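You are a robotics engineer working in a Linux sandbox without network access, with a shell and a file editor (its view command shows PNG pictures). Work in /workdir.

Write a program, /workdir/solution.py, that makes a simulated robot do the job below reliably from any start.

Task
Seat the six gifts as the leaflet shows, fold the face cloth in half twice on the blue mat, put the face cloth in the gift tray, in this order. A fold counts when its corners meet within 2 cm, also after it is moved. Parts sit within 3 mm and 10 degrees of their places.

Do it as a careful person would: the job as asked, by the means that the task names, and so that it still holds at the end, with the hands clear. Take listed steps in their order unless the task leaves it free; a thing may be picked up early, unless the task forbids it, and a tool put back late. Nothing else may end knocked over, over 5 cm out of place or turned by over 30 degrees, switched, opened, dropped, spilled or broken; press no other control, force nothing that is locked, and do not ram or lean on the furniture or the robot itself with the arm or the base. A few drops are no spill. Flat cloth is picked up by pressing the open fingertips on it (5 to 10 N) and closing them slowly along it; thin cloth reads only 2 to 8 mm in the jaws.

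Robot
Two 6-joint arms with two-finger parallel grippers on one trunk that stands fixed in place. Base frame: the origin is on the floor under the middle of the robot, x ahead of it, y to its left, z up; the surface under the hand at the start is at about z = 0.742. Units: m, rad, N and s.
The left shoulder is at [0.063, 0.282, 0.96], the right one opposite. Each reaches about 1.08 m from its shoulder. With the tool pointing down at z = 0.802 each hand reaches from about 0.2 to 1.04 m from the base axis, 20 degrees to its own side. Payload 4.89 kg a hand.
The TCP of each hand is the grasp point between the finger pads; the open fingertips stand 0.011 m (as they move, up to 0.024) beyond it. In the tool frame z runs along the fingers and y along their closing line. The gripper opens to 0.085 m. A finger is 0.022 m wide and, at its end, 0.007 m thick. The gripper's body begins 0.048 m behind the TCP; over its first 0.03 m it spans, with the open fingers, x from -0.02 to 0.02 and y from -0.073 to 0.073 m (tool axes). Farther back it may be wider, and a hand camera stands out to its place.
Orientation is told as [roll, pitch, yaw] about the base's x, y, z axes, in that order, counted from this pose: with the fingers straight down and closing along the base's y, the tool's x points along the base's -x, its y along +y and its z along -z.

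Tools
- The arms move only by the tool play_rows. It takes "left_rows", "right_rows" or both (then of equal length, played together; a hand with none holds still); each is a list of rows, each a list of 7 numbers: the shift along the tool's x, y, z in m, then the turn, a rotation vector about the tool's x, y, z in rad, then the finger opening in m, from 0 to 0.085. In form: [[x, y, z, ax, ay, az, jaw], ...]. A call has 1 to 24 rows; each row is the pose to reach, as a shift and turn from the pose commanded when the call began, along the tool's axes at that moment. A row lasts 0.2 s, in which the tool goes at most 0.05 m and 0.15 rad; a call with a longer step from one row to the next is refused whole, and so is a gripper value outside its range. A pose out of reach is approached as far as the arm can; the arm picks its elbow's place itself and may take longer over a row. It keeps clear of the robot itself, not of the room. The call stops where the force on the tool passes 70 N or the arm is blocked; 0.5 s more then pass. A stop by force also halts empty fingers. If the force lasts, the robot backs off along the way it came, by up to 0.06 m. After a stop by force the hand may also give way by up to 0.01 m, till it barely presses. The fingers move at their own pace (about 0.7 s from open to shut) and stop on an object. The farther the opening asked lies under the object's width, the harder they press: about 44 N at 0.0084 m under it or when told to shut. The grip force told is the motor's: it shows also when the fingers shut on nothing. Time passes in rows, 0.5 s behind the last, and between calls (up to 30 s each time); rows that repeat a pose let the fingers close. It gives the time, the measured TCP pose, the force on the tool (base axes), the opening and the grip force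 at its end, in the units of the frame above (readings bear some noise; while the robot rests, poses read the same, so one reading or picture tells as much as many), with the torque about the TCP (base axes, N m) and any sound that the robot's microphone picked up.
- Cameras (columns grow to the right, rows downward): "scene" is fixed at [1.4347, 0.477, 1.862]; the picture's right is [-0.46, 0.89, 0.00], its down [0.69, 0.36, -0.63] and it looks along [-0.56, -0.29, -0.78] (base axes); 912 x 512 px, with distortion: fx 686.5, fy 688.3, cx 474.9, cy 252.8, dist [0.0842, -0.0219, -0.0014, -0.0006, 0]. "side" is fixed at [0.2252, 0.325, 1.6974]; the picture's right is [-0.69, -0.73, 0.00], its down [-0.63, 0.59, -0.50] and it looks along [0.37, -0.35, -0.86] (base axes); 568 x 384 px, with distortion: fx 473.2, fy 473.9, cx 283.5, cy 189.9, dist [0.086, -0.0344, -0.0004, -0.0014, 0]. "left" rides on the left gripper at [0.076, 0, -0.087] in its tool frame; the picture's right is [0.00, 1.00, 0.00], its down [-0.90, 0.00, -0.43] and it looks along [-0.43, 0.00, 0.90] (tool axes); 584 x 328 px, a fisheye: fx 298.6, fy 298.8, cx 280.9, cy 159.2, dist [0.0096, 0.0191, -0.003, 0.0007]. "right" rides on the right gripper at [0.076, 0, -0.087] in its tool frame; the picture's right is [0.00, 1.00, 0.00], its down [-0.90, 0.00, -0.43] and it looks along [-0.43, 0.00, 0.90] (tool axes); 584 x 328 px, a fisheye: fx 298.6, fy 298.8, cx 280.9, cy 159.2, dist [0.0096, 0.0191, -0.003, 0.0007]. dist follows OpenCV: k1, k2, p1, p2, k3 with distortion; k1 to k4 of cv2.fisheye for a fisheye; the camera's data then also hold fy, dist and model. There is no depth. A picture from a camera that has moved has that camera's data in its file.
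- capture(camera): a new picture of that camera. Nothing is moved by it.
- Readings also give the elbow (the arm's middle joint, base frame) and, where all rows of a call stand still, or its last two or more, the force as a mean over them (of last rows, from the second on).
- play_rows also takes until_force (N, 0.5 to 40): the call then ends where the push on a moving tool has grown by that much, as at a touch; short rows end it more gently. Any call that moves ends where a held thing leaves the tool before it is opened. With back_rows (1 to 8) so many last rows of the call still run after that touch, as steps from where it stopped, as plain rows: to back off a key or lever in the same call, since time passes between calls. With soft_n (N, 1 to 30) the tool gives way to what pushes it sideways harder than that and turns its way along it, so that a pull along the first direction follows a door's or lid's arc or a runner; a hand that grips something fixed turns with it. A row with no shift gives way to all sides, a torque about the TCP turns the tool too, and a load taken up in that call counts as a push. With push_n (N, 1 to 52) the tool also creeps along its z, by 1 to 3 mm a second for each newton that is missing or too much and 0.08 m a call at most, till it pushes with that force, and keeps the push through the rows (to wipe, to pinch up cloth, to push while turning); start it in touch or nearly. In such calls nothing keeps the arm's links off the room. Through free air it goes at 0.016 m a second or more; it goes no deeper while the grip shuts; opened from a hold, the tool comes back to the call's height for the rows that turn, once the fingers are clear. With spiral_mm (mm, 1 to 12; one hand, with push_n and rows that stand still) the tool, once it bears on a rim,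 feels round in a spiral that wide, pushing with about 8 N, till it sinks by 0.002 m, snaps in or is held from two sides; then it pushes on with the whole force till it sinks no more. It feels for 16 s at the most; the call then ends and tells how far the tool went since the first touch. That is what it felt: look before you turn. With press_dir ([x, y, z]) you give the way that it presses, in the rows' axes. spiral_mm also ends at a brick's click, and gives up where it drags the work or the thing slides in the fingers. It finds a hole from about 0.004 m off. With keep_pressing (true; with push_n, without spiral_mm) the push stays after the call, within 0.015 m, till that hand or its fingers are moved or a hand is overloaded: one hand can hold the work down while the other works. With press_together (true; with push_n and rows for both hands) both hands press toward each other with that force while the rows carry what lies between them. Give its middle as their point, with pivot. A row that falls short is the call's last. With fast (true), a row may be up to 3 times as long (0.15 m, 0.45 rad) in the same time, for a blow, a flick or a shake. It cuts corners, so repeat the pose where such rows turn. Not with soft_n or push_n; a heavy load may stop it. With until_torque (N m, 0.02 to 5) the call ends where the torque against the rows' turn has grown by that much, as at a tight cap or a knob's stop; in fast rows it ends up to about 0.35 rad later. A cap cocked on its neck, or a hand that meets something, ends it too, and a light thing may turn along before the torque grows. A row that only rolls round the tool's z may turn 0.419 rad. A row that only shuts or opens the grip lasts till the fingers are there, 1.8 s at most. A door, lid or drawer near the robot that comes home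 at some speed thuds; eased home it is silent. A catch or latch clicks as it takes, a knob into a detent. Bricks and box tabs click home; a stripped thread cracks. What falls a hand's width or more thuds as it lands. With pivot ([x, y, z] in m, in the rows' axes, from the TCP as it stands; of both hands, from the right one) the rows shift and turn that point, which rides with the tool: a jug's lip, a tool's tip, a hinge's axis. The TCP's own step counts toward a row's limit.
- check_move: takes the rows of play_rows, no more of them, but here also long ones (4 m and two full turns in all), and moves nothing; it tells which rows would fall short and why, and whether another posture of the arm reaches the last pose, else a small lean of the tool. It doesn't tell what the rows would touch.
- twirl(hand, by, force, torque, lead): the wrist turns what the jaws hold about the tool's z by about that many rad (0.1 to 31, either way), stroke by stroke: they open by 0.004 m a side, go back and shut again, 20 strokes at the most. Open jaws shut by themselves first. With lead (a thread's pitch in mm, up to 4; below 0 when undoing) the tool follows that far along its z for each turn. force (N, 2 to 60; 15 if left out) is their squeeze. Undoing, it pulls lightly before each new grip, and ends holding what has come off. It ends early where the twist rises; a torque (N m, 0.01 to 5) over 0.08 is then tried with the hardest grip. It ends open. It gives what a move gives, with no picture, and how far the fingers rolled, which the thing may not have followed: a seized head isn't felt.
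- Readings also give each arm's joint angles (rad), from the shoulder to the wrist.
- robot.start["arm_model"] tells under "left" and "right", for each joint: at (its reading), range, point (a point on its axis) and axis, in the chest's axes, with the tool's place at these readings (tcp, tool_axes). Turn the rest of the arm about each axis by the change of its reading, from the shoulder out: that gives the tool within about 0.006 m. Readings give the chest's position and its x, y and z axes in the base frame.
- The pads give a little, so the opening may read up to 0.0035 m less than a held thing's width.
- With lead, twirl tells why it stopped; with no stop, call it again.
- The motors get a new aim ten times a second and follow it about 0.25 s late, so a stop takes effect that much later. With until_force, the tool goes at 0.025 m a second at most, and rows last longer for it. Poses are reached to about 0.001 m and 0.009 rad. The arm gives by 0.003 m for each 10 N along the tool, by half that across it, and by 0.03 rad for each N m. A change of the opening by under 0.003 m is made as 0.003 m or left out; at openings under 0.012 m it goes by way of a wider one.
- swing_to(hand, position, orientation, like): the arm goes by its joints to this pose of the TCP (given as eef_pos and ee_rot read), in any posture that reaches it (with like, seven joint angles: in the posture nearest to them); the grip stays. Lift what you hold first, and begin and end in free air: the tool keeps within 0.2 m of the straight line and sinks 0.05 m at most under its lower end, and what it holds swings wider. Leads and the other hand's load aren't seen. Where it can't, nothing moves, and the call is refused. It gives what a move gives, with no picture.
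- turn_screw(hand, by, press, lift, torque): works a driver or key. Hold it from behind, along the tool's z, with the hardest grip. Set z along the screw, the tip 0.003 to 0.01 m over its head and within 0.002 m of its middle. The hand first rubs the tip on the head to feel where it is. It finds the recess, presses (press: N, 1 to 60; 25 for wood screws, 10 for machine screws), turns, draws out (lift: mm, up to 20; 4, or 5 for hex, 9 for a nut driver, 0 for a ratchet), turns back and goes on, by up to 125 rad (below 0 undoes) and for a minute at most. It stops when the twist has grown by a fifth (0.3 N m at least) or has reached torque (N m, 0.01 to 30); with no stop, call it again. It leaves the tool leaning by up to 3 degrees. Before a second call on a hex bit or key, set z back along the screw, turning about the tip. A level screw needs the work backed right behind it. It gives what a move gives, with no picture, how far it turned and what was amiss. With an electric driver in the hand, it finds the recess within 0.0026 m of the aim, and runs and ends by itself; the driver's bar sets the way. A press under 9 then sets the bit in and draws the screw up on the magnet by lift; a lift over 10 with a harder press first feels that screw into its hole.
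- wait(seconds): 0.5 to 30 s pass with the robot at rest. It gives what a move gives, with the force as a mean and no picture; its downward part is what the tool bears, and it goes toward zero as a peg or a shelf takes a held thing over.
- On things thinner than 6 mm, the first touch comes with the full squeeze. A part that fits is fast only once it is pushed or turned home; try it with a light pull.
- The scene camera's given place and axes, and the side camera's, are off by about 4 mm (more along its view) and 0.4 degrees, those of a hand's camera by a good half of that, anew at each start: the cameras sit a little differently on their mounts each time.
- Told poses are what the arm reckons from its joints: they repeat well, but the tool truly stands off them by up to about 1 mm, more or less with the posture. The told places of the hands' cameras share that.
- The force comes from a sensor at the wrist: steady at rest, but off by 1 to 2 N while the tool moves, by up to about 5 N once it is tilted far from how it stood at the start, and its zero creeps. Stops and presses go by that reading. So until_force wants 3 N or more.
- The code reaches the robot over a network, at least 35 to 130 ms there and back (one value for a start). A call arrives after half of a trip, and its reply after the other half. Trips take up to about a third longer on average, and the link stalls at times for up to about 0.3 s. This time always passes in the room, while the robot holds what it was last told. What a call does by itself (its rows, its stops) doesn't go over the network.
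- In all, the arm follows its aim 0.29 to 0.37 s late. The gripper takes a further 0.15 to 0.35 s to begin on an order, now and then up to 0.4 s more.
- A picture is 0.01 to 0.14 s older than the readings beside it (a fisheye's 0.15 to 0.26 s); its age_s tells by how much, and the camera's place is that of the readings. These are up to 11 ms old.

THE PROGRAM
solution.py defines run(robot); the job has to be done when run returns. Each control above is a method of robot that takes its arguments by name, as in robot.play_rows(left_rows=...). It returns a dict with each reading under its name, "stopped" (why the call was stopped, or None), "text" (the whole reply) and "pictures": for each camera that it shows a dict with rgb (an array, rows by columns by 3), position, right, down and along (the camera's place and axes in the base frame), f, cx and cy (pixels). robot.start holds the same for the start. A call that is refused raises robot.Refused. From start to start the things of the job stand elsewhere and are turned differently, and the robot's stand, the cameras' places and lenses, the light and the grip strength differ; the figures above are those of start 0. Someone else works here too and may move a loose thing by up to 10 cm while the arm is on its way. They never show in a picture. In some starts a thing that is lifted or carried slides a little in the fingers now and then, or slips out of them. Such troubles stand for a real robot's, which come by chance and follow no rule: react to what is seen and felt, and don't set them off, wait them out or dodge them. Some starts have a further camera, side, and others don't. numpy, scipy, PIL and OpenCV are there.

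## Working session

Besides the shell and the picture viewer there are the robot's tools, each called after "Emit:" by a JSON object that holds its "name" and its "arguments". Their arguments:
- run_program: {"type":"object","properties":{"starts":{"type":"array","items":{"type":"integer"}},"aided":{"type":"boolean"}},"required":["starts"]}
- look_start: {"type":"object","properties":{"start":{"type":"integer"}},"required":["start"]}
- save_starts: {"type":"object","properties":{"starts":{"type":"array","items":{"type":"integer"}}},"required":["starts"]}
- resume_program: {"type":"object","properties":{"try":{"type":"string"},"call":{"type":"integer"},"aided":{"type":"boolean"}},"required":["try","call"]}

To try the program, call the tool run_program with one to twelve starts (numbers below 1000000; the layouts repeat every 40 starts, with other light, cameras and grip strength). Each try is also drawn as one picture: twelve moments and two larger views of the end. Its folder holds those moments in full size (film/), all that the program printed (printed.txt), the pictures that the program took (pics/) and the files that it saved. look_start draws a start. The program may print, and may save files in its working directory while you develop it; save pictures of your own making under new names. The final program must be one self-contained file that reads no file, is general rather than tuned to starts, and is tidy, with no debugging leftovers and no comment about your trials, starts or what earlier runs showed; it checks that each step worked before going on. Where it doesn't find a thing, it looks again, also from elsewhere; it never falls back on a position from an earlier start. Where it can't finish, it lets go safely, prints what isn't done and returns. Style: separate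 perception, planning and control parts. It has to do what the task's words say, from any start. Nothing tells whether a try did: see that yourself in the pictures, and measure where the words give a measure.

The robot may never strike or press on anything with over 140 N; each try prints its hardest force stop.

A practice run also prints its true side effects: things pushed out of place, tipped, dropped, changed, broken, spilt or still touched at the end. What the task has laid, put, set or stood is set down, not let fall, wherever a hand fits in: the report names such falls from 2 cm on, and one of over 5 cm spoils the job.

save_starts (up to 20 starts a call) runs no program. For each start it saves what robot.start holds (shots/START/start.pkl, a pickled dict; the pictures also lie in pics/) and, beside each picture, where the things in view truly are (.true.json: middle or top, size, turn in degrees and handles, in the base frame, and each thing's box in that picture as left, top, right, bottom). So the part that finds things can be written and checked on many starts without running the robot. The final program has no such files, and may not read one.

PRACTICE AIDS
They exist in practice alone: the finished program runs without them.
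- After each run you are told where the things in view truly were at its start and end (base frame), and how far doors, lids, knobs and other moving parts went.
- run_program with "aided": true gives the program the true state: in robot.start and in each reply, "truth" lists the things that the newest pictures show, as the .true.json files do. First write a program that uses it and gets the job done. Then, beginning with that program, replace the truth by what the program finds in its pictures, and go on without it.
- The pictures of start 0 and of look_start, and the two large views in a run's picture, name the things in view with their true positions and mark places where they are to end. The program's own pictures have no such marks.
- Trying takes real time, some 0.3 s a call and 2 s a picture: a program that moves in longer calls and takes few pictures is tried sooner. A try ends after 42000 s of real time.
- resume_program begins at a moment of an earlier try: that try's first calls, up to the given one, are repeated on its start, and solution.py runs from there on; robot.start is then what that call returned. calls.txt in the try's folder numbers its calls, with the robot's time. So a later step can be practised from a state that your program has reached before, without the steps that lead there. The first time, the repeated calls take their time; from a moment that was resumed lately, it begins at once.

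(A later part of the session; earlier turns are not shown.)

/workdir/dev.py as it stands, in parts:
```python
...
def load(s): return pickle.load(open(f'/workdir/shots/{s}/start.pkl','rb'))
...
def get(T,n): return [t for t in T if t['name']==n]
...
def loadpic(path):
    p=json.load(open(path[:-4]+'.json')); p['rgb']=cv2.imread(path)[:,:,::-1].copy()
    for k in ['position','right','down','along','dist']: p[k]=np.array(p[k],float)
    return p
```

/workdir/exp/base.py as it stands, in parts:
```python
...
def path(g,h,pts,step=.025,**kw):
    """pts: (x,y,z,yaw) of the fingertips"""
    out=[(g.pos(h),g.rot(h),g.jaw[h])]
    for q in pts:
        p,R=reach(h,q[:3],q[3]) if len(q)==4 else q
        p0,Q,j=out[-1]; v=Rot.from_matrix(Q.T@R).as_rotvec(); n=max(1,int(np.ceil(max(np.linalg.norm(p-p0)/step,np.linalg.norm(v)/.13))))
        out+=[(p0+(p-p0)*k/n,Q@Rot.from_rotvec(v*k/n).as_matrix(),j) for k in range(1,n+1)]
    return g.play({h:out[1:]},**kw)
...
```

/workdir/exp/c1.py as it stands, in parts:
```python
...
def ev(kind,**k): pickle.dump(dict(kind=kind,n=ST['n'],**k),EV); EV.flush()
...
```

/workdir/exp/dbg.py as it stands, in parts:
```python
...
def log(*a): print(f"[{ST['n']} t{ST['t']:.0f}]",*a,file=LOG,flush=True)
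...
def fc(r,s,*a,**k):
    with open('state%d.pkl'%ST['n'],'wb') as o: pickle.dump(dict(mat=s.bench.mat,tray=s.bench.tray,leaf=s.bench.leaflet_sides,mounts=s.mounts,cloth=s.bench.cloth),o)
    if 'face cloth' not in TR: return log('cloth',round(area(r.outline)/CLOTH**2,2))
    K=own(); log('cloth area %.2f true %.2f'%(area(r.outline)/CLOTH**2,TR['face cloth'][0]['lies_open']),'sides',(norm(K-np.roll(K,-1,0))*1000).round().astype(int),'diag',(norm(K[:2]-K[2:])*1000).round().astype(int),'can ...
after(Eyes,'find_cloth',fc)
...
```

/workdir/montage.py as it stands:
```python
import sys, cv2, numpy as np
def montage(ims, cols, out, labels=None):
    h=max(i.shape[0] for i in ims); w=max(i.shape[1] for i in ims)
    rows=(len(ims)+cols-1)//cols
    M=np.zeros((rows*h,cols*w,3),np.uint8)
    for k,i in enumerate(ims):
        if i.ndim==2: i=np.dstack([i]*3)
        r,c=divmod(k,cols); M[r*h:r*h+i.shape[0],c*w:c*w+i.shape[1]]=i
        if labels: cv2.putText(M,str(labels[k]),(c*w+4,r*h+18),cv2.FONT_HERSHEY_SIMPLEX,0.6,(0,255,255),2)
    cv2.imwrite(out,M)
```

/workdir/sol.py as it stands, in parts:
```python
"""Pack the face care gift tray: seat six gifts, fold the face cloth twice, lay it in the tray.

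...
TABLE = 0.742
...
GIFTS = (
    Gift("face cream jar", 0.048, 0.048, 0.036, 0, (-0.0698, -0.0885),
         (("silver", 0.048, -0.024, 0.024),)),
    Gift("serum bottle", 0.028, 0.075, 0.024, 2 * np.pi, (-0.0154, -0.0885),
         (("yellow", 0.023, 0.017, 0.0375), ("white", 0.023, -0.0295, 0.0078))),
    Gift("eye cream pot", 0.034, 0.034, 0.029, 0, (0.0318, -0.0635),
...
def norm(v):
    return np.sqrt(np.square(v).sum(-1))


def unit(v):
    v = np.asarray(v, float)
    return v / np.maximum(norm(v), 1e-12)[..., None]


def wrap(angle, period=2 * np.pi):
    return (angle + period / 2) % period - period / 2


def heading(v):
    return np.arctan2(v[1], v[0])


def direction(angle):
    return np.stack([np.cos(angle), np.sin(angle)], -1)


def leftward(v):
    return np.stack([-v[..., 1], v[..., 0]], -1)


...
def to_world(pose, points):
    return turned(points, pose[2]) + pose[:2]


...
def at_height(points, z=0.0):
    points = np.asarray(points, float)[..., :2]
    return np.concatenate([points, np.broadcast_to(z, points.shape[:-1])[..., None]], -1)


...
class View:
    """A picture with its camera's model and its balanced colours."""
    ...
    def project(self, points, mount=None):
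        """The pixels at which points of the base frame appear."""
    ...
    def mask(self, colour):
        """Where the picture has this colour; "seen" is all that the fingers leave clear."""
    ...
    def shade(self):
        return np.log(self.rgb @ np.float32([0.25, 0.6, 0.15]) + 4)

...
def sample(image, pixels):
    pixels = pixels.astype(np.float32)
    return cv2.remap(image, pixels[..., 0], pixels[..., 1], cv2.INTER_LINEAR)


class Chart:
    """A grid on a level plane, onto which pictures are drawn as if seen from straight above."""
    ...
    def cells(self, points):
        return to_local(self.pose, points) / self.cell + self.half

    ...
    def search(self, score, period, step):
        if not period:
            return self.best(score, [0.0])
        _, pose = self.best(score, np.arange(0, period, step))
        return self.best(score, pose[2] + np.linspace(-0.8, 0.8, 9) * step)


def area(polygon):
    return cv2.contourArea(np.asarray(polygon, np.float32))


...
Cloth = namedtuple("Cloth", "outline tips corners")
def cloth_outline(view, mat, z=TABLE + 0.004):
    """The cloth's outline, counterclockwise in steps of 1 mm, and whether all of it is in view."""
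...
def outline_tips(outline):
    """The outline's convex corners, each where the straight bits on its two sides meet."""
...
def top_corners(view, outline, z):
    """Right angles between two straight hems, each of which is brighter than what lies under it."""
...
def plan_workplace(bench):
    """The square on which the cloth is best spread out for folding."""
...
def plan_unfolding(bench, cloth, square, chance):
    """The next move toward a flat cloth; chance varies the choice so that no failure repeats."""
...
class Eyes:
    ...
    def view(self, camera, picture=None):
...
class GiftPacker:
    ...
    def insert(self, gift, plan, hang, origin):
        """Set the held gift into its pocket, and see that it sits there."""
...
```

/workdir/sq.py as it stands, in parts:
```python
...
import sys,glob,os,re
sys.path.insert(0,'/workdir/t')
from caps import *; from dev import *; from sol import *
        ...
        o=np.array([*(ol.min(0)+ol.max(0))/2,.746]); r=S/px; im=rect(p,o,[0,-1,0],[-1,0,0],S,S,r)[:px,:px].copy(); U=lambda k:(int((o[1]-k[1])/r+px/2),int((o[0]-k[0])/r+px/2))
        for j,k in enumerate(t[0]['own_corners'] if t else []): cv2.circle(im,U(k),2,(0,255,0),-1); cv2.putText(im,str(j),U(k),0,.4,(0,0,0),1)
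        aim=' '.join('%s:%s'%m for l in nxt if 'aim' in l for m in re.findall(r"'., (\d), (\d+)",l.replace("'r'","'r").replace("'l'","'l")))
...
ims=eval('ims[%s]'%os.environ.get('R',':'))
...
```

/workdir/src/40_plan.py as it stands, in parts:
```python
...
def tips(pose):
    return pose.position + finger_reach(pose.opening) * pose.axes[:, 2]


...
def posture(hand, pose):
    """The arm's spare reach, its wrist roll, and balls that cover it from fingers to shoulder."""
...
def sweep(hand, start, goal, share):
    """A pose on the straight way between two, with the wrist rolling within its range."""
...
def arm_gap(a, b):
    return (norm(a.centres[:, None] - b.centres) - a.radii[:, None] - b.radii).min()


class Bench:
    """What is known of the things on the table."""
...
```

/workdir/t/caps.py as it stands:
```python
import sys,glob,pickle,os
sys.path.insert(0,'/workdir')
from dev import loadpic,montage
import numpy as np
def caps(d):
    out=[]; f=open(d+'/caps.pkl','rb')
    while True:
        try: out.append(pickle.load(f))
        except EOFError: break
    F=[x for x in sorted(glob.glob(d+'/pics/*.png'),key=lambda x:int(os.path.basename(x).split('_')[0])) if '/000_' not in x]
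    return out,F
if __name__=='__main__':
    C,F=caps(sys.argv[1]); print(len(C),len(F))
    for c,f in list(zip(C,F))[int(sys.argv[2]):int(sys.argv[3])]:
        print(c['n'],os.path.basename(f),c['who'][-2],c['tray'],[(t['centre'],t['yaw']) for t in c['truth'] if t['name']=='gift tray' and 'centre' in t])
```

View /workdir/v/m0.png

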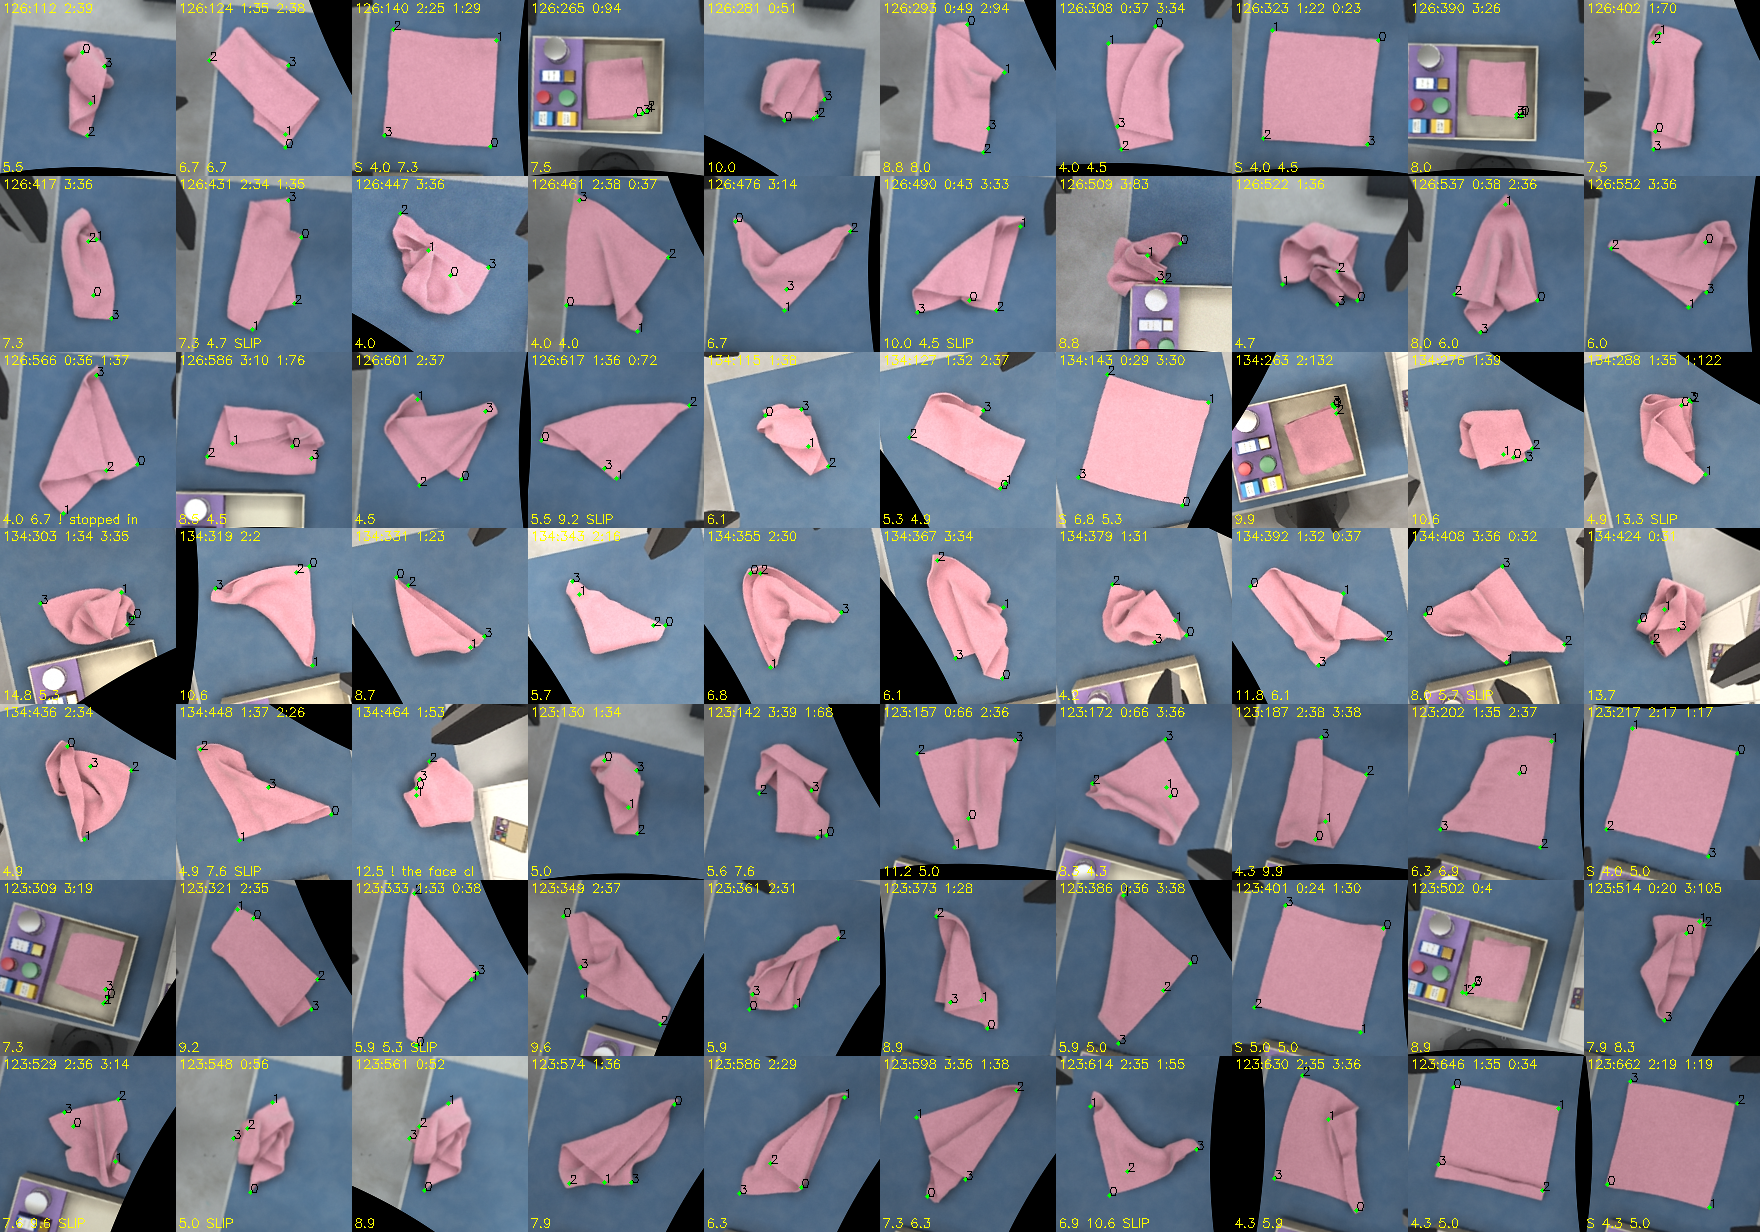

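```bash
cd /workdir && cat > t/ev.py <<'E'
import sys,glob,pickle
sys.path.insert(0,'/workdir')
from sol import *
def evs(pat):
    for d in sorted(glob.glob('/workdir/runs/%s*'%pat)):
        try: f=open(d+'/ev.pkl','rb')
        except FileNotFoundError: continue
        while 1:
            try: e=pickle.load(f)
            except EOFError: break
            e['d']=d; yield e
I=lambda a:' '.join('%3d'%x for x in np.round(np.atleast_1d(a)*1000))
def uv(q):
    u=unit(q[0]-q[3]+q[1]-q[2]); return u,leftward(u)*np.sign(leftward(u)@(q[0]-q[1]))
if __name__=='__main__':
  E=list(evs(sys.argv[1]))
  for kind in sys.argv[2:]:
    for e in E:
        if e['kind']!=kind: continue
        A,B,q=e['K0'][:,:2],e['K1'][:,:2],e['quad']; h='%s %s:%d'%(kind,e['d'][-3:],e['n'])
        if kind=='F1':
            u=unit(B[0]-B[3]); v=leftward(u)*np.sign(leftward(u)@(q[1]-q[2])); D=B[[1,2]]-B[[0,3]]
            print(h,'d,i',I([e['depth'][1],e['inset'][1]]),'lead',I(D@u),'v',I(D@v),'bottom moved',I((B-A)[[0,3]]@v),'w',e['w'],'F',e['force'],'sl %.2f'%e['slant'])
        if kind=='F2':
            u,v=uv(q); print(h,'d,i',I([e['depth'][2],e['inset'][2]]),'lead0',I((A[[1,2]]-A[[0,3]])@u),'pin',I((e['tk'][0][:2]-A[3])@u),'u',I((B-A[0])@u),'v',I((B-A[0])@v),'w',e['w'],'F',e['force'],'sl %.2f'%e['slant'],'spread',I(norm(B[:,None]-B).max()),e.get('var',''))
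        if kind=='END':
            u0,v0=uv(e['stack']); u,v=uv(q); a,b=A-A.mean(0),B-B.mean(0)
            print(h,'side',e['side'],'d,i',I([e['depth'][4],e['inset'][4]]),'du',I(b@u-a@u0),'dv',I(b@v-a@v0),'w',e['w'],'F',e['force'],'spread',I([norm(A[:,None]-A).max(),norm(B[:,None]-B).max()]),'off',I([(q-e['exp']).mean(0)@k for k in (u,v)]),e.get('var',''))
E
python t/ev.py 035 F1 F2 END; grep -h -B3 "fell short" runs/035_start129/log.txt | cut -c1-200 | grep -v CYCLE | head -8; grep -h STOP runs/035_start126/log.txt | cut -c1-120
```

```text
F1 123:231 d,i  37  15 lead   9  14 v  -3   2 bottom moved  -1   0 w [4.0, 5.0] F [1.4, 3.6] sl 0.60
F1 123:415 d,i  37  26 lead  10  14 v   1   4 bottom moved   0  -2 w [5.0, 5.0] F [3.2, 1.2] sl 0.30
F1 123:676 d,i  37  15 lead   7  10 v   0  -5 bottom moved  -4   0 w [4.3, 5.0] F [3.2, 1.7] sl 0.30
F1 126:157 d,i  37  26 lead   7  12 v  -7   5 bottom moved   0   0 w [4.0, 7.3] F [2.5, 2.5] sl 0.00
F1 126:339 d,i  37  20 lead  13   9 v  -1   1 bottom moved   0  -1 w [4.0, 4.5] F [3.6, 1.3] sl 0.00
F1 129:245 d,i  41  20 lead   8   8 v  -5   1 bottom moved   0   0 w [8.7, 5.3] F [3.8, 1.8] sl 0.00
F1 129:488 d,i  37  20 lead  14  14 v  -1   3 bottom moved   1   1 w [4.6, 6.5] F [3.4, 2.2] sl 0.00
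F1 129:629 d,i  41  26 lead  14  14 v  -5   8 bottom moved   1   1 w [8.4, 8.4] F [3.4, 3.4] sl 0.00
F1 134:157 d,i  37  26 lead  10  13 v -12   7 bottom moved   0   0 w [6.8, 5.3] F [3.1, 4.6] sl 0.00
F2 123:256 d,i  47  60 lead0   9  14 pin  23 u   0   9  10 -12 v   1   0  -3 -10 w [11.6] F [1.4] sl 0.00 spread  24 
F2 123:449 d,i  54  35 lead0   9  10 pin  24 u   0   5  24  15 v   0   4   6   5 w [12.9] F [2.2] sl 0.00 spread  25 
F2 123:702 d,i  54  60 lead0   7  10 pin  25 u   0   8  12  -9 v   0   2  -3   2 w [7.9] F [2.0] sl 0.00 spread  21 
F2 126:219 d,i  40  48 lead0   7   9 pin  14 u   0   6   7  -8 v   0  -3  -9  -6 w [6.5] F [3.1] sl 0.00 spread  16 
F2 126:360 d,i  40  60 lead0  13   9 pin  12 u   1  12  12  -1 v   0  -1   3   3 w [6.7] F [2.2] sl 0.00 spread  13 
F2 129:281 d,i  47  60 lead0   8   8 pin  13 u   0   7   7 -10 v   0  -3  -3   1 w [9.9] F [3.9] sl 0.00 spread  17 
F2 129:511 d,i  40  48 lead0  14  14 pin  19 u   0  10  24  10 v   0   1  -2  -8 w [7.2] F [3.3] sl 0.00 spread  24 
F2 129:677 d,i  47  35 lead0   9   8 pin  20 u   0   7  13  -6 v   1   0  -4  -2 w [7.6] F [1.4] sl 0.00 spread  18 
F2 134:222 d,i  47  60 lead0  10   9 pin  14 u   0  10   6  -8 v   0  -9  -5  -2 w [10.6] F [2.6] sl 0.00 spread  19 
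END 123:303 side 1 d,i  50  35 du -13   7   4   2 dv  -3  -1   1   3 w [10.9] F [3.2] spread  14  32 off -16   1 
END 123:494 side 3 d,i  43  50 du  -2  -4   3   3 dv  -6 -12   9   8 w [8.3] F [1.0] spread  19  33 off   0 -12 
END 123:733 side 3 d,i  50  35 du   1   4  -2  -3 dv  -2  -4   1   5 w [13.2] F [0.9] spread  23  24 off   1 -11 
END 126:257 side 1 d,i  50  35 du -15   7   4   4 dv   4  -1  -1  -2 w [10.7] F [2.1] spread  14  31 off  -6   5 
END 126:382 side 3 d,i  50  35 du   0   1   0   0 dv  -1  -2   0   3 w [12.7] F [1.3] spread  13  16 off   1 -10 
END 134:257 side 1 d,i  43  50 du -10   4   2   4 dv  -3   3   1  -1 w [9.5] F [1.4] spread  13  24 off -11   5 
[315 t730] stow side 1 slant 0.0
[318 t739]    aim [('l', 0, 32)]
[321 t748]    scoop [('l', 10.3, 29, 'tilt 0.00')]
[324 t763] play !! a hand fell short left (row 17: the arm would meet the other arm; short by 0.011 m and 0.0 rad)
[325 t764] play !! a hand fell short left (row 1: the arm would meet the other arm; short by 0.005 m and 0.0 rad)
--
[533 t1269] stow side 1 slant 0.0
[536 t1276]    aim [('l', 3, 27)]
[21 t75] STOP stopped in row 3 (left hand): it sank and bears again, or is held from two sides; the commanded pose is no
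[439 t1087] STOP stopped in row 6 (left hand): the held thing left the tool; the commanded pose is now the measured one
[497 t1244] STOP stopped in row 18 (right hand): the held thing left the tool; the commanded pose is now the measured on
[574 t1473] STOP stopped in row 8 (left hand): the force on the tool passed its limit at 70 N (the readings are from aft
[624 t1614] STOP stopped in row 18 (right hand): the held thing left the tool; the commanded pose is now the measured on
```

```bash
cd /workdir; cat > t/cv2v.py <<'E'
import sys; sys.path.insert(0,'/workdir/t')
from ev import *; from caps import *
def views(pat):
    out=[]; cache={}
    for e in evs(pat):
        if e['kind']!='view': continue
        if e['d'] not in cache: C,F=caps(e['d']); cache[e['d']]={c['n']:(c,f) for c,f in zip(C,F[-len(C):])}
        c,f=cache[e['d']][e['n']]; v=View(loadpic(f),None,c['mount'],c['width']); e['view']=v; e['vertical']=norm(v.origin[:2]-e['p'])<.03; out.append(e)
    return out
if __name__=='__main__':
    V=[e for e in views(sys.argv[1]) if eval(sys.argv[2])]; ims=[]
    for e in V[:int(sys.argv[3])]:
        a=heading(-e['out'])-np.pi/4; ch=Chart((*to_world(np.array([*e['p'],a]),(.018,.018)),a),(.076,.076),.00035)
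        g=sample(e['view'].shade(),e['view'].project(at_height(ch.points,TABLE+e['z']))); im=cv2.cvtColor(np.uint8(np.clip((g-np.median(g[130:,130:]))*350+170,0,255)),cv2.COLOR_GRAY2BGR)
        for j,k in enumerate(e['K']):
            o=e['view'].origin; p=o+(k+[0,0,.003]-o)*(TABLE+e['z']-o[2])/(k[2]+.003-o[2]); cv2.circle(im,tuple(int(x) for x in ch.cells(p)),2,[(255,0,0),(0,255,0),(0,255,255),(0,0,255)][j],-1)
        cv2.putText(im,e['d'][-3:]+':%d'%e['n'],(140,210),0,.45,(0,0,0),1); ims.append(im)
    N=8; cv2.imwrite('/workdir/v/m0.png',np.vstack([np.hstack(ims[i:i+N]+[np.zeros_like(ims[0])]*(N-len(ims[i:i+N]))) for i in range(0,len(ims),N)])); print(len(V))
E
python t/cv2v.py 03[45] "e['vertical'] and e['z']>.015" 32
```

```text
30
```

View /workdir/v/m0.png

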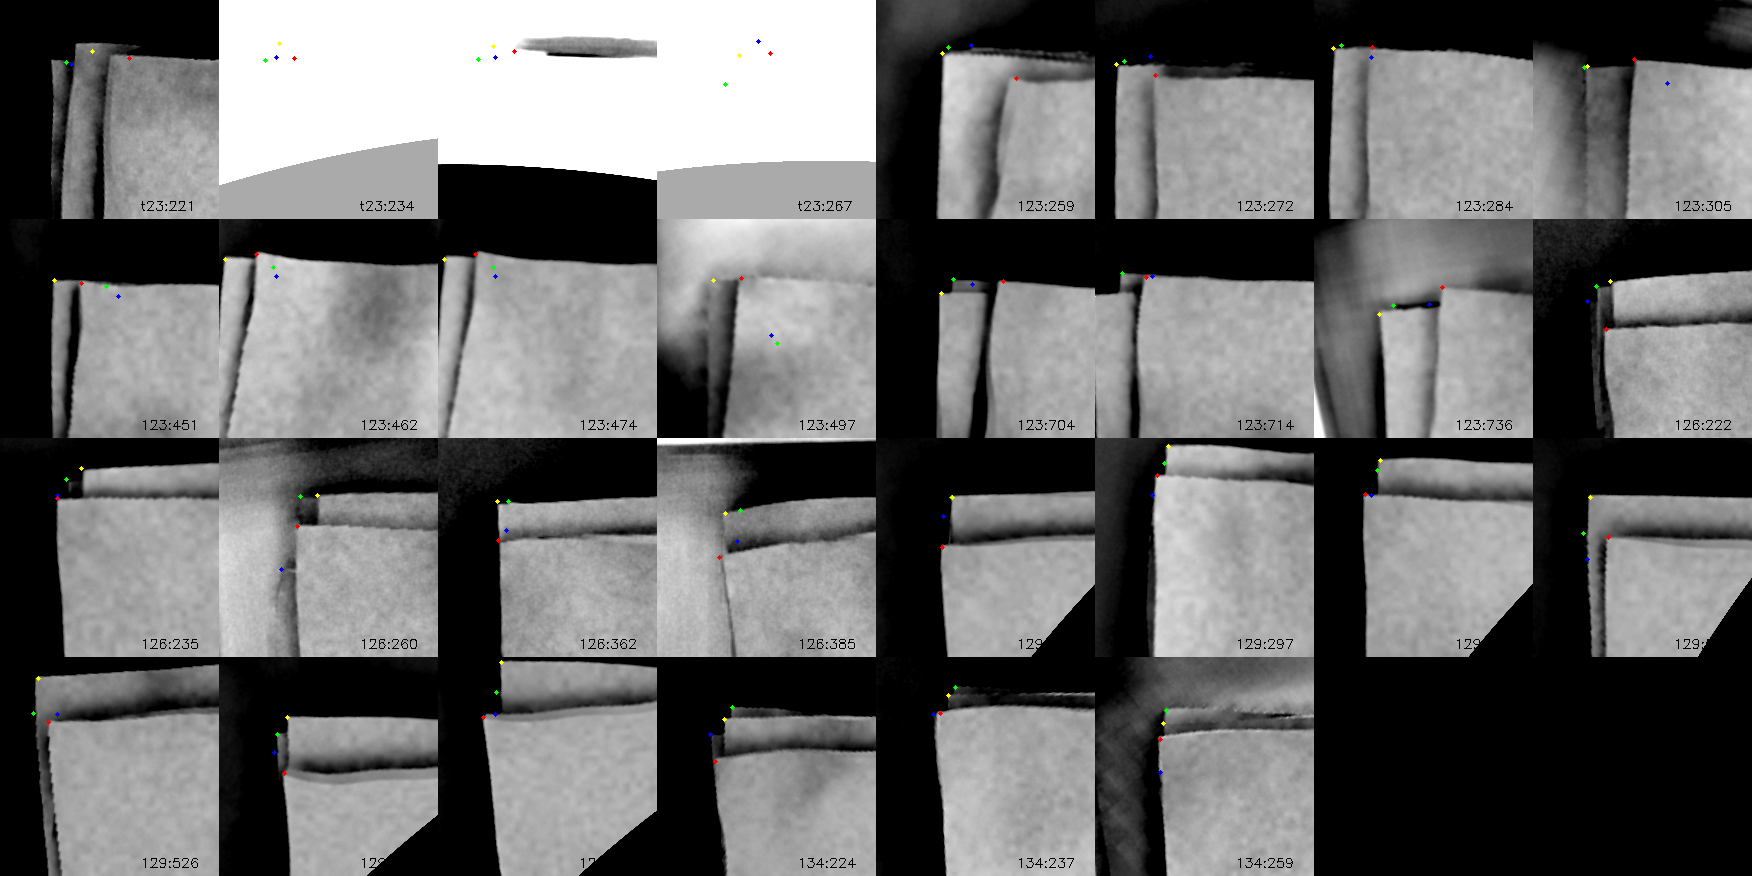

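```bash
cd /workdir && cat > t/ds.py <<'E'
"""dataset of spreading states -> v/ds.pkl"""
import sys,re; sys.path.insert(0,'/workdir/t')
from caps import *; from dev import get
from sol import *
out=[]
for d in sorted(glob.glob('/workdir/runs/0*')):
    if int(d.split('/')[-1][:3])<23 or not os.path.exists(d+'/caps.pkl'): continue
    C,F=caps(d); F=F[-len(C):]; L=open(d+'/log.txt').read().split('\n')
    for c,f in zip(C,F):
        k=[i for i,l in enumerate(L) if l.startswith('[%d '%c['n']) and '] cloth' in l]; t=get(c['truth'] or [],'face cloth')
        if not k or not t or 'scene' in f or (k[0]+1<len(L) and re.search(r'\] (F1b|F2|END)',L[k[0]+1])): continue
        out.append(dict(name=d[-12:].split('/')[-1].replace('_start',':')+':%d'%c['n'],f=f,mount=c['mount'],width=c['width'],mat=c['mat'],tray=c['tray'],K=np.array(t[0]['own_corners']),open=t[0]['lies_open']))
pickle.dump(out,open('/workdir/v/ds.pkl','wb')); print(len(out),np.histogram([o['open'] for o in out],[0,.3,.4,.5,.6,.8,1.1])[0])
E
python t/ds.py
cat > t/hem.py <<'E'
import sys; sys.path.insert(0,'/workdir/t')
from caps import *; from sol import *
def maps(view,outline,z):
    low, high = outline.min(0), outline.max(0)
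    chart = Chart((*(low + high) / 2, 0.0), high - low + 0.03, 0.0015)
    pixels = view.project(at_height(chart.points, z))
    shade = cv2.GaussianBlur(sample(view.shade(), pixels), (0, 0), 0.7)
    pink, cells = sample(view.mask("pink"), pixels), chart.cells(chart.points)
    E=[];S=[]
    for angle in np.radians(np.arange(0, 360, 5)):
        inward = leftward(direction(angle))
        under, hem, deep = (sample(shade, cells + k * inward) for k in (-2, 2, 7))
        step = np.maximum(np.tanh((hem - under) / 0.05), 1 - sample(pink, cells - 2 * inward))
        ramp = (deep - hem) / np.clip(np.abs(hem - under) / 2, 0.03, 0.1)
        S.append(np.float16(step * sample(pink, cells + 3 * inward))); E.append(np.float16(S[-1] / (1 + ramp ** 2)))
    return chart,np.array(E),np.array(S)
def arc(a,b,bulge,n=40):
    t=np.linspace(.06,.94,n); way=unit(b-a); L=norm(b-a)
    return a+t[:,None]*(b-a)+(bulge*L*t*(1-t))[:,None]*leftward(way), heading(way)+np.arctan(bulge*(1-2*t)), L*(1+bulge**2/6)
if __name__=='__main__':
  R=[]
  for s in pickle.load(open('/workdir/v/ds.pkl','rb')):
    if s['open']>.93: continue
    v=View(loadpic(s['f']),None,s['mount'],s['width']); ol=cloth_outline(v,s['mat'])[0]; T=outline_tips(ol); W=top_corners(v,ol,TABLE+.008)
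    ch,E,S=maps(v,ol,TABLE+.008); E=ndimage.maximum_filter(np.float32(E),(1,3,3)); S=ndimage.maximum_filter(np.float32(S),(1,3,3))
    C=[(c,float(any(norm(c.point-t.point)<.012 for t in T))) for c in W]+[(t,1.) for t in T if all(norm(c.point-t.point)>=.012 for c in W)]
    K=s['K'][:,:2]; rows=[]
    def ang(c):
        k=norm(ol-c.point).argmin(); return np.arccos(unit(ol[(k+30)%len(ol)]-ol[k])@unit(ol[k-30]-ol[k]))
    for (a,ta),(b,tb) in itertools.permutations(C,2):
        if not .1<norm(a.point-b.point)<.34: continue
        best=None
        for bu in np.linspace(-.5,.5,21):
            p,h,L=arc(a.point,b.point,bu); c=np.clip(np.round(ch.cells(p)).astype(int),0,ch.half*2); k=np.round(np.degrees(h)/5).astype(int)%72
            e,st=E[k,c[:,1],c[:,0]],S[k,c[:,1],c[:,0]]
            if best is None or e.mean()+st.mean()>best[0]: best=(e.mean()+st.mean(),e,st,L,h,bu)
        _,e,st,L,h,bu=best; ia,ib=norm(K-a.point).argmin(),norm(K-b.point).argmin()
        good=min(max(norm(K[i]-a.point),norm(K[(i+j)%4]-b.point)) for i in range(4) for j in (1,3))
        rows.append(dict(a=a,b=b,e=e,st=st,L=L,bu=bu,ta=ta,tb=tb,aa=ang(a),ab=ang(b),ea=abs(wrap(a.inward-np.pi/4-h[0])),eb=abs(wrap(b.inward-3*np.pi/4-h[-1])),good=good,da=norm(K-a.point).min(),db=norm(K-b.point).min()))
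    R.append(dict(s,rows=rows,area=area(ol)/.0625))
  pickle.dump(R,open('/workdir/v/hem.pkl','wb'))
E
time python t/hem.py; cat > t/hem2.py <<'E'
import sys; sys.path.insert(0,'/workdir/t')
from caps import *; from sol import *
from scipy.optimize import minimize
R=pickle.load(open('/workdir/v/hem.pkl','rb'))
def feat(r):
    la,lb=r['a'].likeness,r['b'].likeness; fa,fb=la*np.exp(-(r['ea']/.4)**2),lb*np.exp(-(r['eb']/.4)**2)
    return dict(one=1,e=r['e'].mean(),st=r['st'].mean(),short=max(0,.245-r['L'])*10,long=max(0,r['L']-.262)*10,near=np.exp(-((r['L']-.25)/.015)**2),lmax=max(la,lb),lmin=min(la,lb),fmax=max(fa,fb),fmin=min(fa,fb),tip=r['ta']+r['tb'],bu=abs(r['bu']),fs=fa+fb,ls=la+lb,
      blunt=sum(max(0,r['a'+k]-1.3) for k in 'ab' if r[k].likeness==0))
rows=[r for s in R for r in s['rows']]; y=np.array([r['good']<.025 for r in rows]); print(len(R),len(rows),y.sum(),'states with a good pair',sum(any(r['good']<.025 for r in s['rows']) for s in R))
def fit(keys):
    X=np.array([[feat(r)[k] for k in keys] for r in rows]); w=minimize(lambda w:np.logaddexp(0,-(2*y-1)*(X@w)).sum()+.02*w@w,np.zeros(len(keys))).x
    top=[]
    for s in R:
        if s['rows']:
            p=[1/(1+np.exp(-np.dot([feat(r)[k] for k in keys],w))) for r in s['rows']]; top.append((max(p),s['rows'][np.argmax(p)]['good']))
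    top=np.array(top); print(dict(zip(keys,w.round(1).tolist())),'loss %.0f'%np.logaddexp(0,-(2*y-1)*(X@w)).sum(),'top good',(top[:,1]<.025).sum(),(top[:,1]<.045).sum(),[(int(((top[:,0]>a)&(top[:,0]<=b)&(top[:,1]<.025)).sum()),int(((top[:,0]>a)&(top[:,0]<=b)).sum())) for a,b in ((0,.05),(.05,.15),(.15,.3),(.3,.6),(.6,1))])
fit([k for k in feat(rows[0]) if k not in('fs','ls')]); fit('one e short long fs ls'.split()); fit('one e short long fs ls blunt near'.split()); fit('one e short long ls near'.split()); fit('one short long fs ls near'.split())
E
python t/hem2.py
```

```text
189 [34 27 44 54  9 21]
170 3146 672 states with a good pair 142
{'one': -2.9, 'e': 0.4, 'st': 0.5, 'short': -1.6, 'long': -18.3, 'near': 0.0, 'lmax': 1.5, 'lmin': 0.2, 'fmax': -0.4, 'fmin': -0.7, 'tip': 0.8, 'bu': 0.6, 'blunt': -0.3} loss 1299 top good 85 96 [(0, 0), (2, 3), (3, 18), (35, 82), (45, 67)]
{'one': -1.0, 'e': 0.6, 'short': -1.8, 'long': -17.9, 'fs': -0.4, 'ls': 0.9} loss 1347 top good 80 93 [(0, 0), (0, 2), (1, 21), (53, 107), (26, 40)]
{'one': -1.1, 'e': 0.6, 'short': -1.8, 'long': -18.0, 'fs': -0.4, 'ls': 0.9, 'blunt': 0.1, 'near': -0.0} loss 1347 top good 83 95 [(0, 0), (0, 2), (1, 22), (56, 106), (26, 40)]
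{'one': -0.8, 'e': 0.2, 'short': -1.8, 'long': -18.1, 'ls': 0.7, 'near': -0.0} loss 1350 top good 83 96 [(0, 0), (0, 2), (1, 21), (54, 105), (28, 42)]
{'one': -0.8, 'short': -1.8, 'long': -18.1, 'fs': -0.1, 'ls': 0.8, 'near': 0.0} loss 1350 top good 79 93 [(0, 0), (0, 2), (1, 20), (53, 109), (25, 39)]
real	2m3.982s
user	1m59.519s
sys	0m4.618s
```

```bash
cd /workdir && sed -i "s|^rows=\[r for s in R for r in s\['rows'\]\]|for s in R:\n    D={}\n    for r in s['rows']: D.setdefault(frozenset((id(r['a']),id(r['b']))),[]).append(r)\n    s['rows']=[max(v,key=lambda r:r['e'].mean()+.2*feat(r)['fs']) for v in D.values()]\nrows=[r for s in R for r in s['rows']]|" t/hem2.py && cat >> t/hem2.py <<'E'
C={id(r[k]):(r[k].likeness,r['t'+k],r['a'+k],r['d'+k]) for r in rows for k in 'ab'}; C=np.array(list(C.values()))
for lo,hi in ((0,.3),(.3,.5),(.5,.7),(.7,.85),(.85,1)):
    print(lo,hi,[('tip' if t else 'inner',int((m&(C[:,3]<.02)).sum()),int(m.sum())) for t in (1,0) for m in [(C[:,0]>lo)&(C[:,0]<=hi)&(C[:,1]==t)]])
for lo,hi in ((0,1.),(1,1.3),(1.3,1.6),(1.6,1.9),(1.9,3)):
    m=(C[:,0]==0)&(C[:,2]>lo)&(C[:,2]<=hi); print('plain tip angle',lo,hi,(m&(C[:,3]<.02)).sum(),(m&(C[:,3]<.04)).sum(),m.sum())
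E
python t/hem2.py
```

```text
170 1573 336 states with a good pair 142
{'one': -4.1, 'e': 0.7, 'st': 1.4, 'short': -1.7, 'long': -18.7, 'near': 0.1, 'lmax': 1.6, 'lmin': 1.0, 'fmax': -0.4, 'fmin': -1.8, 'tip': 0.8, 'bu': 0.9, 'blunt': -0.3} loss 633 top good 87 99 [(0, 0), (1, 7), (5, 20), (40, 80), (41, 63)]
{'one': -1.7, 'e': 1.5, 'short': -1.9, 'long': -17.8, 'fs': -0.6, 'ls': 1.1} loss 662 top good 92 109 [(0, 0), (2, 4), (7, 29), (55, 97), (28, 40)]
{'one': -1.8, 'e': 1.6, 'short': -2.0, 'long': -18.2, 'fs': -0.6, 'ls': 1.2, 'blunt': 0.2, 'near': -0.1} loss 661 top good 92 109 [(0, 0), (1, 3), (8, 32), (56, 97), (27, 38)]
{'one': -1.4, 'e': 1.1, 'short': -1.9, 'long': -17.9, 'ls': 0.6, 'near': -0.2} loss 664 top good 90 107 [(0, 0), (0, 2), (5, 34), (54, 92), (31, 42)]
{'one': -0.8, 'short': -1.7, 'long': -18.0, 'fs': 0.0, 'ls': 0.7, 'near': 0.1} loss 670 top good 84 98 [(0, 0), (0, 2), (2, 25), (56, 104), (26, 39)]
0 0.3 [('tip', 5, 8), ('inner', 9, 49)]
0.3 0.5 [('tip', 25, 45), ('inner', 9, 81)]
0.5 0.7 [('tip', 18, 47), ('inner', 22, 45)]
0.7 0.85 [('tip', 29, 70), ('inner', 12, 18)]
0.85 1 [('tip', 135, 181), ('inner', 30, 33)]
plain tip angle 0 1.0 16 16 16
plain tip angle 1 1.3 22 27 28
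plain tip angle 1.3 1.6 34 45 54
plain tip angle 1.6 1.9 55 72 101
plain tip angle 1.9 3 48 75 128
```

```bash
cd /workdir && cat > t/hem3.py <<'E'
exec(open('/workdir/t/hem2.py').read().split('def fit')[0])
for s in R:
    ol=cloth_outline(View(loadpic(s['f']),None,s['mount'],s['width']),s['mat'])[0]
    for r in s['rows']:
        r['on']=(norm(np.linspace(r['a'].point,r['b'].point,20)[:,None]-ol[::3]).min(1)<.012).mean()
        r['rad']={k:norm(r[k].point-ol.mean(0)) for k in 'ab'}
def pc(r,k):
    l=r[k].likeness
    tip=np.interp(r['a'+k],(1,2),(.9,.35))*r['t'+k]
    return max(tip,.9*l**1.5)
def test(name,f,lo=0):
    top=np.array([(max(map(f,s['rows'])),max(s['rows'],key=f)['good']) for s in R if s['rows'] and s['open']>lo])
    print(name,len(top),(top[:,1]<.025).sum(),(top[:,1]<.045).sum(),[(int(((top[:,0]>a)&(top[:,0]<=b)&(top[:,1]<.03)).sum()),int(((top[:,0]>a)&(top[:,0]<=b)).sum())) for a,b in ((0,.1),(.1,.2),(.2,.3),(.3,.45),(.45,1))])
D=lambda r:norm(r['a'].point-r['b'].point)
for f0,f1 in ((.15,.4),(.15,.7),(.3,.8),(.05,.6)):
  for end in (.27,.28):
    fl=lambda r:np.interp(D(r),(.1,.2,.235,end-.013,end),(f0,f1,1,1,0))
    test('plain %s %s %s'%(f0,f1,end),lambda r:pc(r,'a')*pc(r,'b')*fl(r)); test('  on',lambda r:pc(r,'a')*pc(r,'b')*fl(r)*(.6+.4*r['on'])); test('  e',lambda r:pc(r,'a')*pc(r,'b')*fl(r)*(.6+.4*r['e'].mean()))
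E
python t/hem3.py
```

```text
170 1573 336 states with a good pair 142
plain 0.15 0.4 0.27 170 88 103 [(3, 13), (3, 25), (6, 17), (31, 48), (51, 67)]
  on 170 88 106 [(4, 20), (5, 26), (15, 30), (27, 42), (43, 52)]
  e 170 91 107 [(4, 20), (5, 26), (12, 27), (27, 39), (48, 58)]
plain 0.15 0.4 0.28 170 84 99 [(3, 13), (3, 25), (5, 15), (25, 42), (54, 75)]
  on 170 85 103 [(4, 20), (5, 25), (10, 24), (25, 39), (49, 62)]
  e 170 89 105 [(4, 20), (5, 26), (8, 19), (26, 37), (53, 68)]
plain 0.15 0.7 0.27 170 90 105 [(1, 3), (5, 25), (3, 17), (24, 44), (62, 81)]
  on 170 93 112 [(2, 7), (7, 31), (9, 24), (36, 55), (44, 53)]
  e 170 95 108 [(1, 6), (8, 32), (9, 23), (33, 51), (48, 58)]
plain 0.15 0.7 0.28 170 89 103 [(1, 3), (5, 25), (3, 16), (21, 41), (64, 85)]
  on 170 91 111 [(2, 7), (7, 30), (8, 23), (31, 47), (50, 63)]
  e 170 93 109 [(1, 6), (8, 32), (8, 19), (30, 45), (53, 68)]
plain 0.3 0.8 0.27 170 92 105 [(1, 1), (5, 20), (4, 20), (21, 42), (65, 87)]
  on 170 95 113 [(1, 2), (8, 28), (10, 27), (32, 54), (49, 59)]
  e 170 93 108 [(1, 2), (7, 30), (6, 23), (31, 49), (52, 66)]
plain 0.3 0.8 0.28 170 91 103 [(1, 1), (5, 20), (4, 19), (19, 40), (66, 90)]
  on 170 92 112 [(1, 2), (8, 27), (10, 27), (28, 47), (53, 67)]
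  e 170 91 105 [(1, 2), (7, 30), (6, 21), (26, 43), (55, 74)]
plain 0.05 0.6 0.27 170 89 103 [(1, 6), (5, 23), (4, 20), (24, 46), (59, 75)]
  on 170 89 107 [(3, 13), (6, 30), (9, 26), (33, 49), (43, 52)]
  e 170 92 109 [(3, 13), (5, 28), (10, 25), (31, 46), (48, 58)]
plain 0.05 0.6 0.28 170 86 100 [(1, 6), (5, 23), (4, 19), (20, 41), (60, 81)]
  on 170 86 105 [(3, 13), (6, 29), (8, 24), (27, 42), (49, 62)]
  e 170 91 109 [(3, 13), (5, 28), (9, 21), (28, 40), (53, 68)]
```

```bash
cd /workdir && cat > t/one.py <<'E'
import sys; sys.path.insert(0,'/workdir/t')
from caps import *; from sol import *
DS={s['name']:s for s in pickle.load(open('/workdir/v/ds.pkl','rb'))}
def setup(name):
    s=DS[name]; r,k,n=name.split(':'); st=pickle.load(open('/workdir/runs/%s_start%s/state%s.pkl'%(r,k,n),'rb'))
    b=Bench(); b.mat,b.tray,b.leaflet_sides,b.cloth=st['mat'],st['tray'],st['leaf'],st['cloth']; b.seated=set(GIFTS)
    v=View(loadpic(s['f']),None,s['mount'],s['width']); return s,b,v
E
python - <<'E'
exec(open('t/one.py').read())
for name in ('035:126:566','035:126:431','035:122:325'):
    s,b,v=setup(name); ol=cloth_outline(v,b.mat)[0]; c=Cloth(ol,outline_tips(ol),top_corners(v,ol,TABLE+.008)); p=plan_unfolding(b,c,plan_workplace(b),lambda:0)
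    W={h:sum((sweep(h,x,y,np.linspace(0,1,4)[1:]) for x,y in zip([S.take[-1]]+S.lead,S.lead[:4])),[]) for h,S in p.strokes.items()}
    print(name,[(h,norm(s['K'][:,:2]-tips(S.take[1])[:2]).argmin()) for h,S in p.strokes.items()],[(round(arm_gap(posture('left',x),posture('right',y))*1000),round(norm(tips(x)-tips(y))*1000)) for x,y in zip(W['left'],W['right'])])
E
ls runs/035_start126/film | head -20; grep -n "^57[0-9] " runs/035_start126/calls.txt | cut -c1-150
```

```text
035:126:566 [('right', np.int64(0)), ('left', np.int64(1))] [(41, 157), (41, 157), (41, 157), (46, 162), (53, 169), (59, 175), (67, 183), (66, 191), (58, 199), (54, 208), (55, 217), (61, 226)]
035:126:431 [('right', np.int64(2)), ('left', np.int64(1))] [(31, 92), (31, 92), (31, 92), (29, 95), (27, 103), (29, 115), (37, 130), (49, 147), (64, 166), (81, 185), (65, 205), (35, 226)]
035:122:325 [('right', np.int64(2)), ('left', np.int64(1))] [(34, 208), (29, 208), (23, 208), (22, 209), (22, 210), (22, 212), (24, 213), (28, 215), (31, 218), (33, 220), (24, 223), (21, 226)]
00_0s.png
01_72s.png
02_126s.png
03_179s.png
04_253s.png
05_405s.png
06_565s.png
07_870s.png
08_1019s.png
09_1192s.png
10_1471s.png
11_1634s.png
570:570 1458.8 s play_rows
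571:571 1461.0 s play_rows
572:572 1465.1 s play_rows
573:573 1470.9 s play_rows
574:574 1473.0 s play_rows
575:575 1475.6 s play_rows
576:576 1478.0 s play_rows
577:577 1479.4 s play_rows
578:578 1483.9 s play_rows
579:579 1485.5 s play_rows
```

```bash
cd /workdir && python - <<'E'
import cv2
from montage import montage
L=[0,9,13,16,22,25]
montage([cv2.resize(cv2.imread('shots/%d/pics/000_scene.png'%s),(584,328),interpolation=cv2.INTER_AREA) for s in L],3,'v/m0.png',[str(s) for s in L])
E
```

```text
(no output)
```

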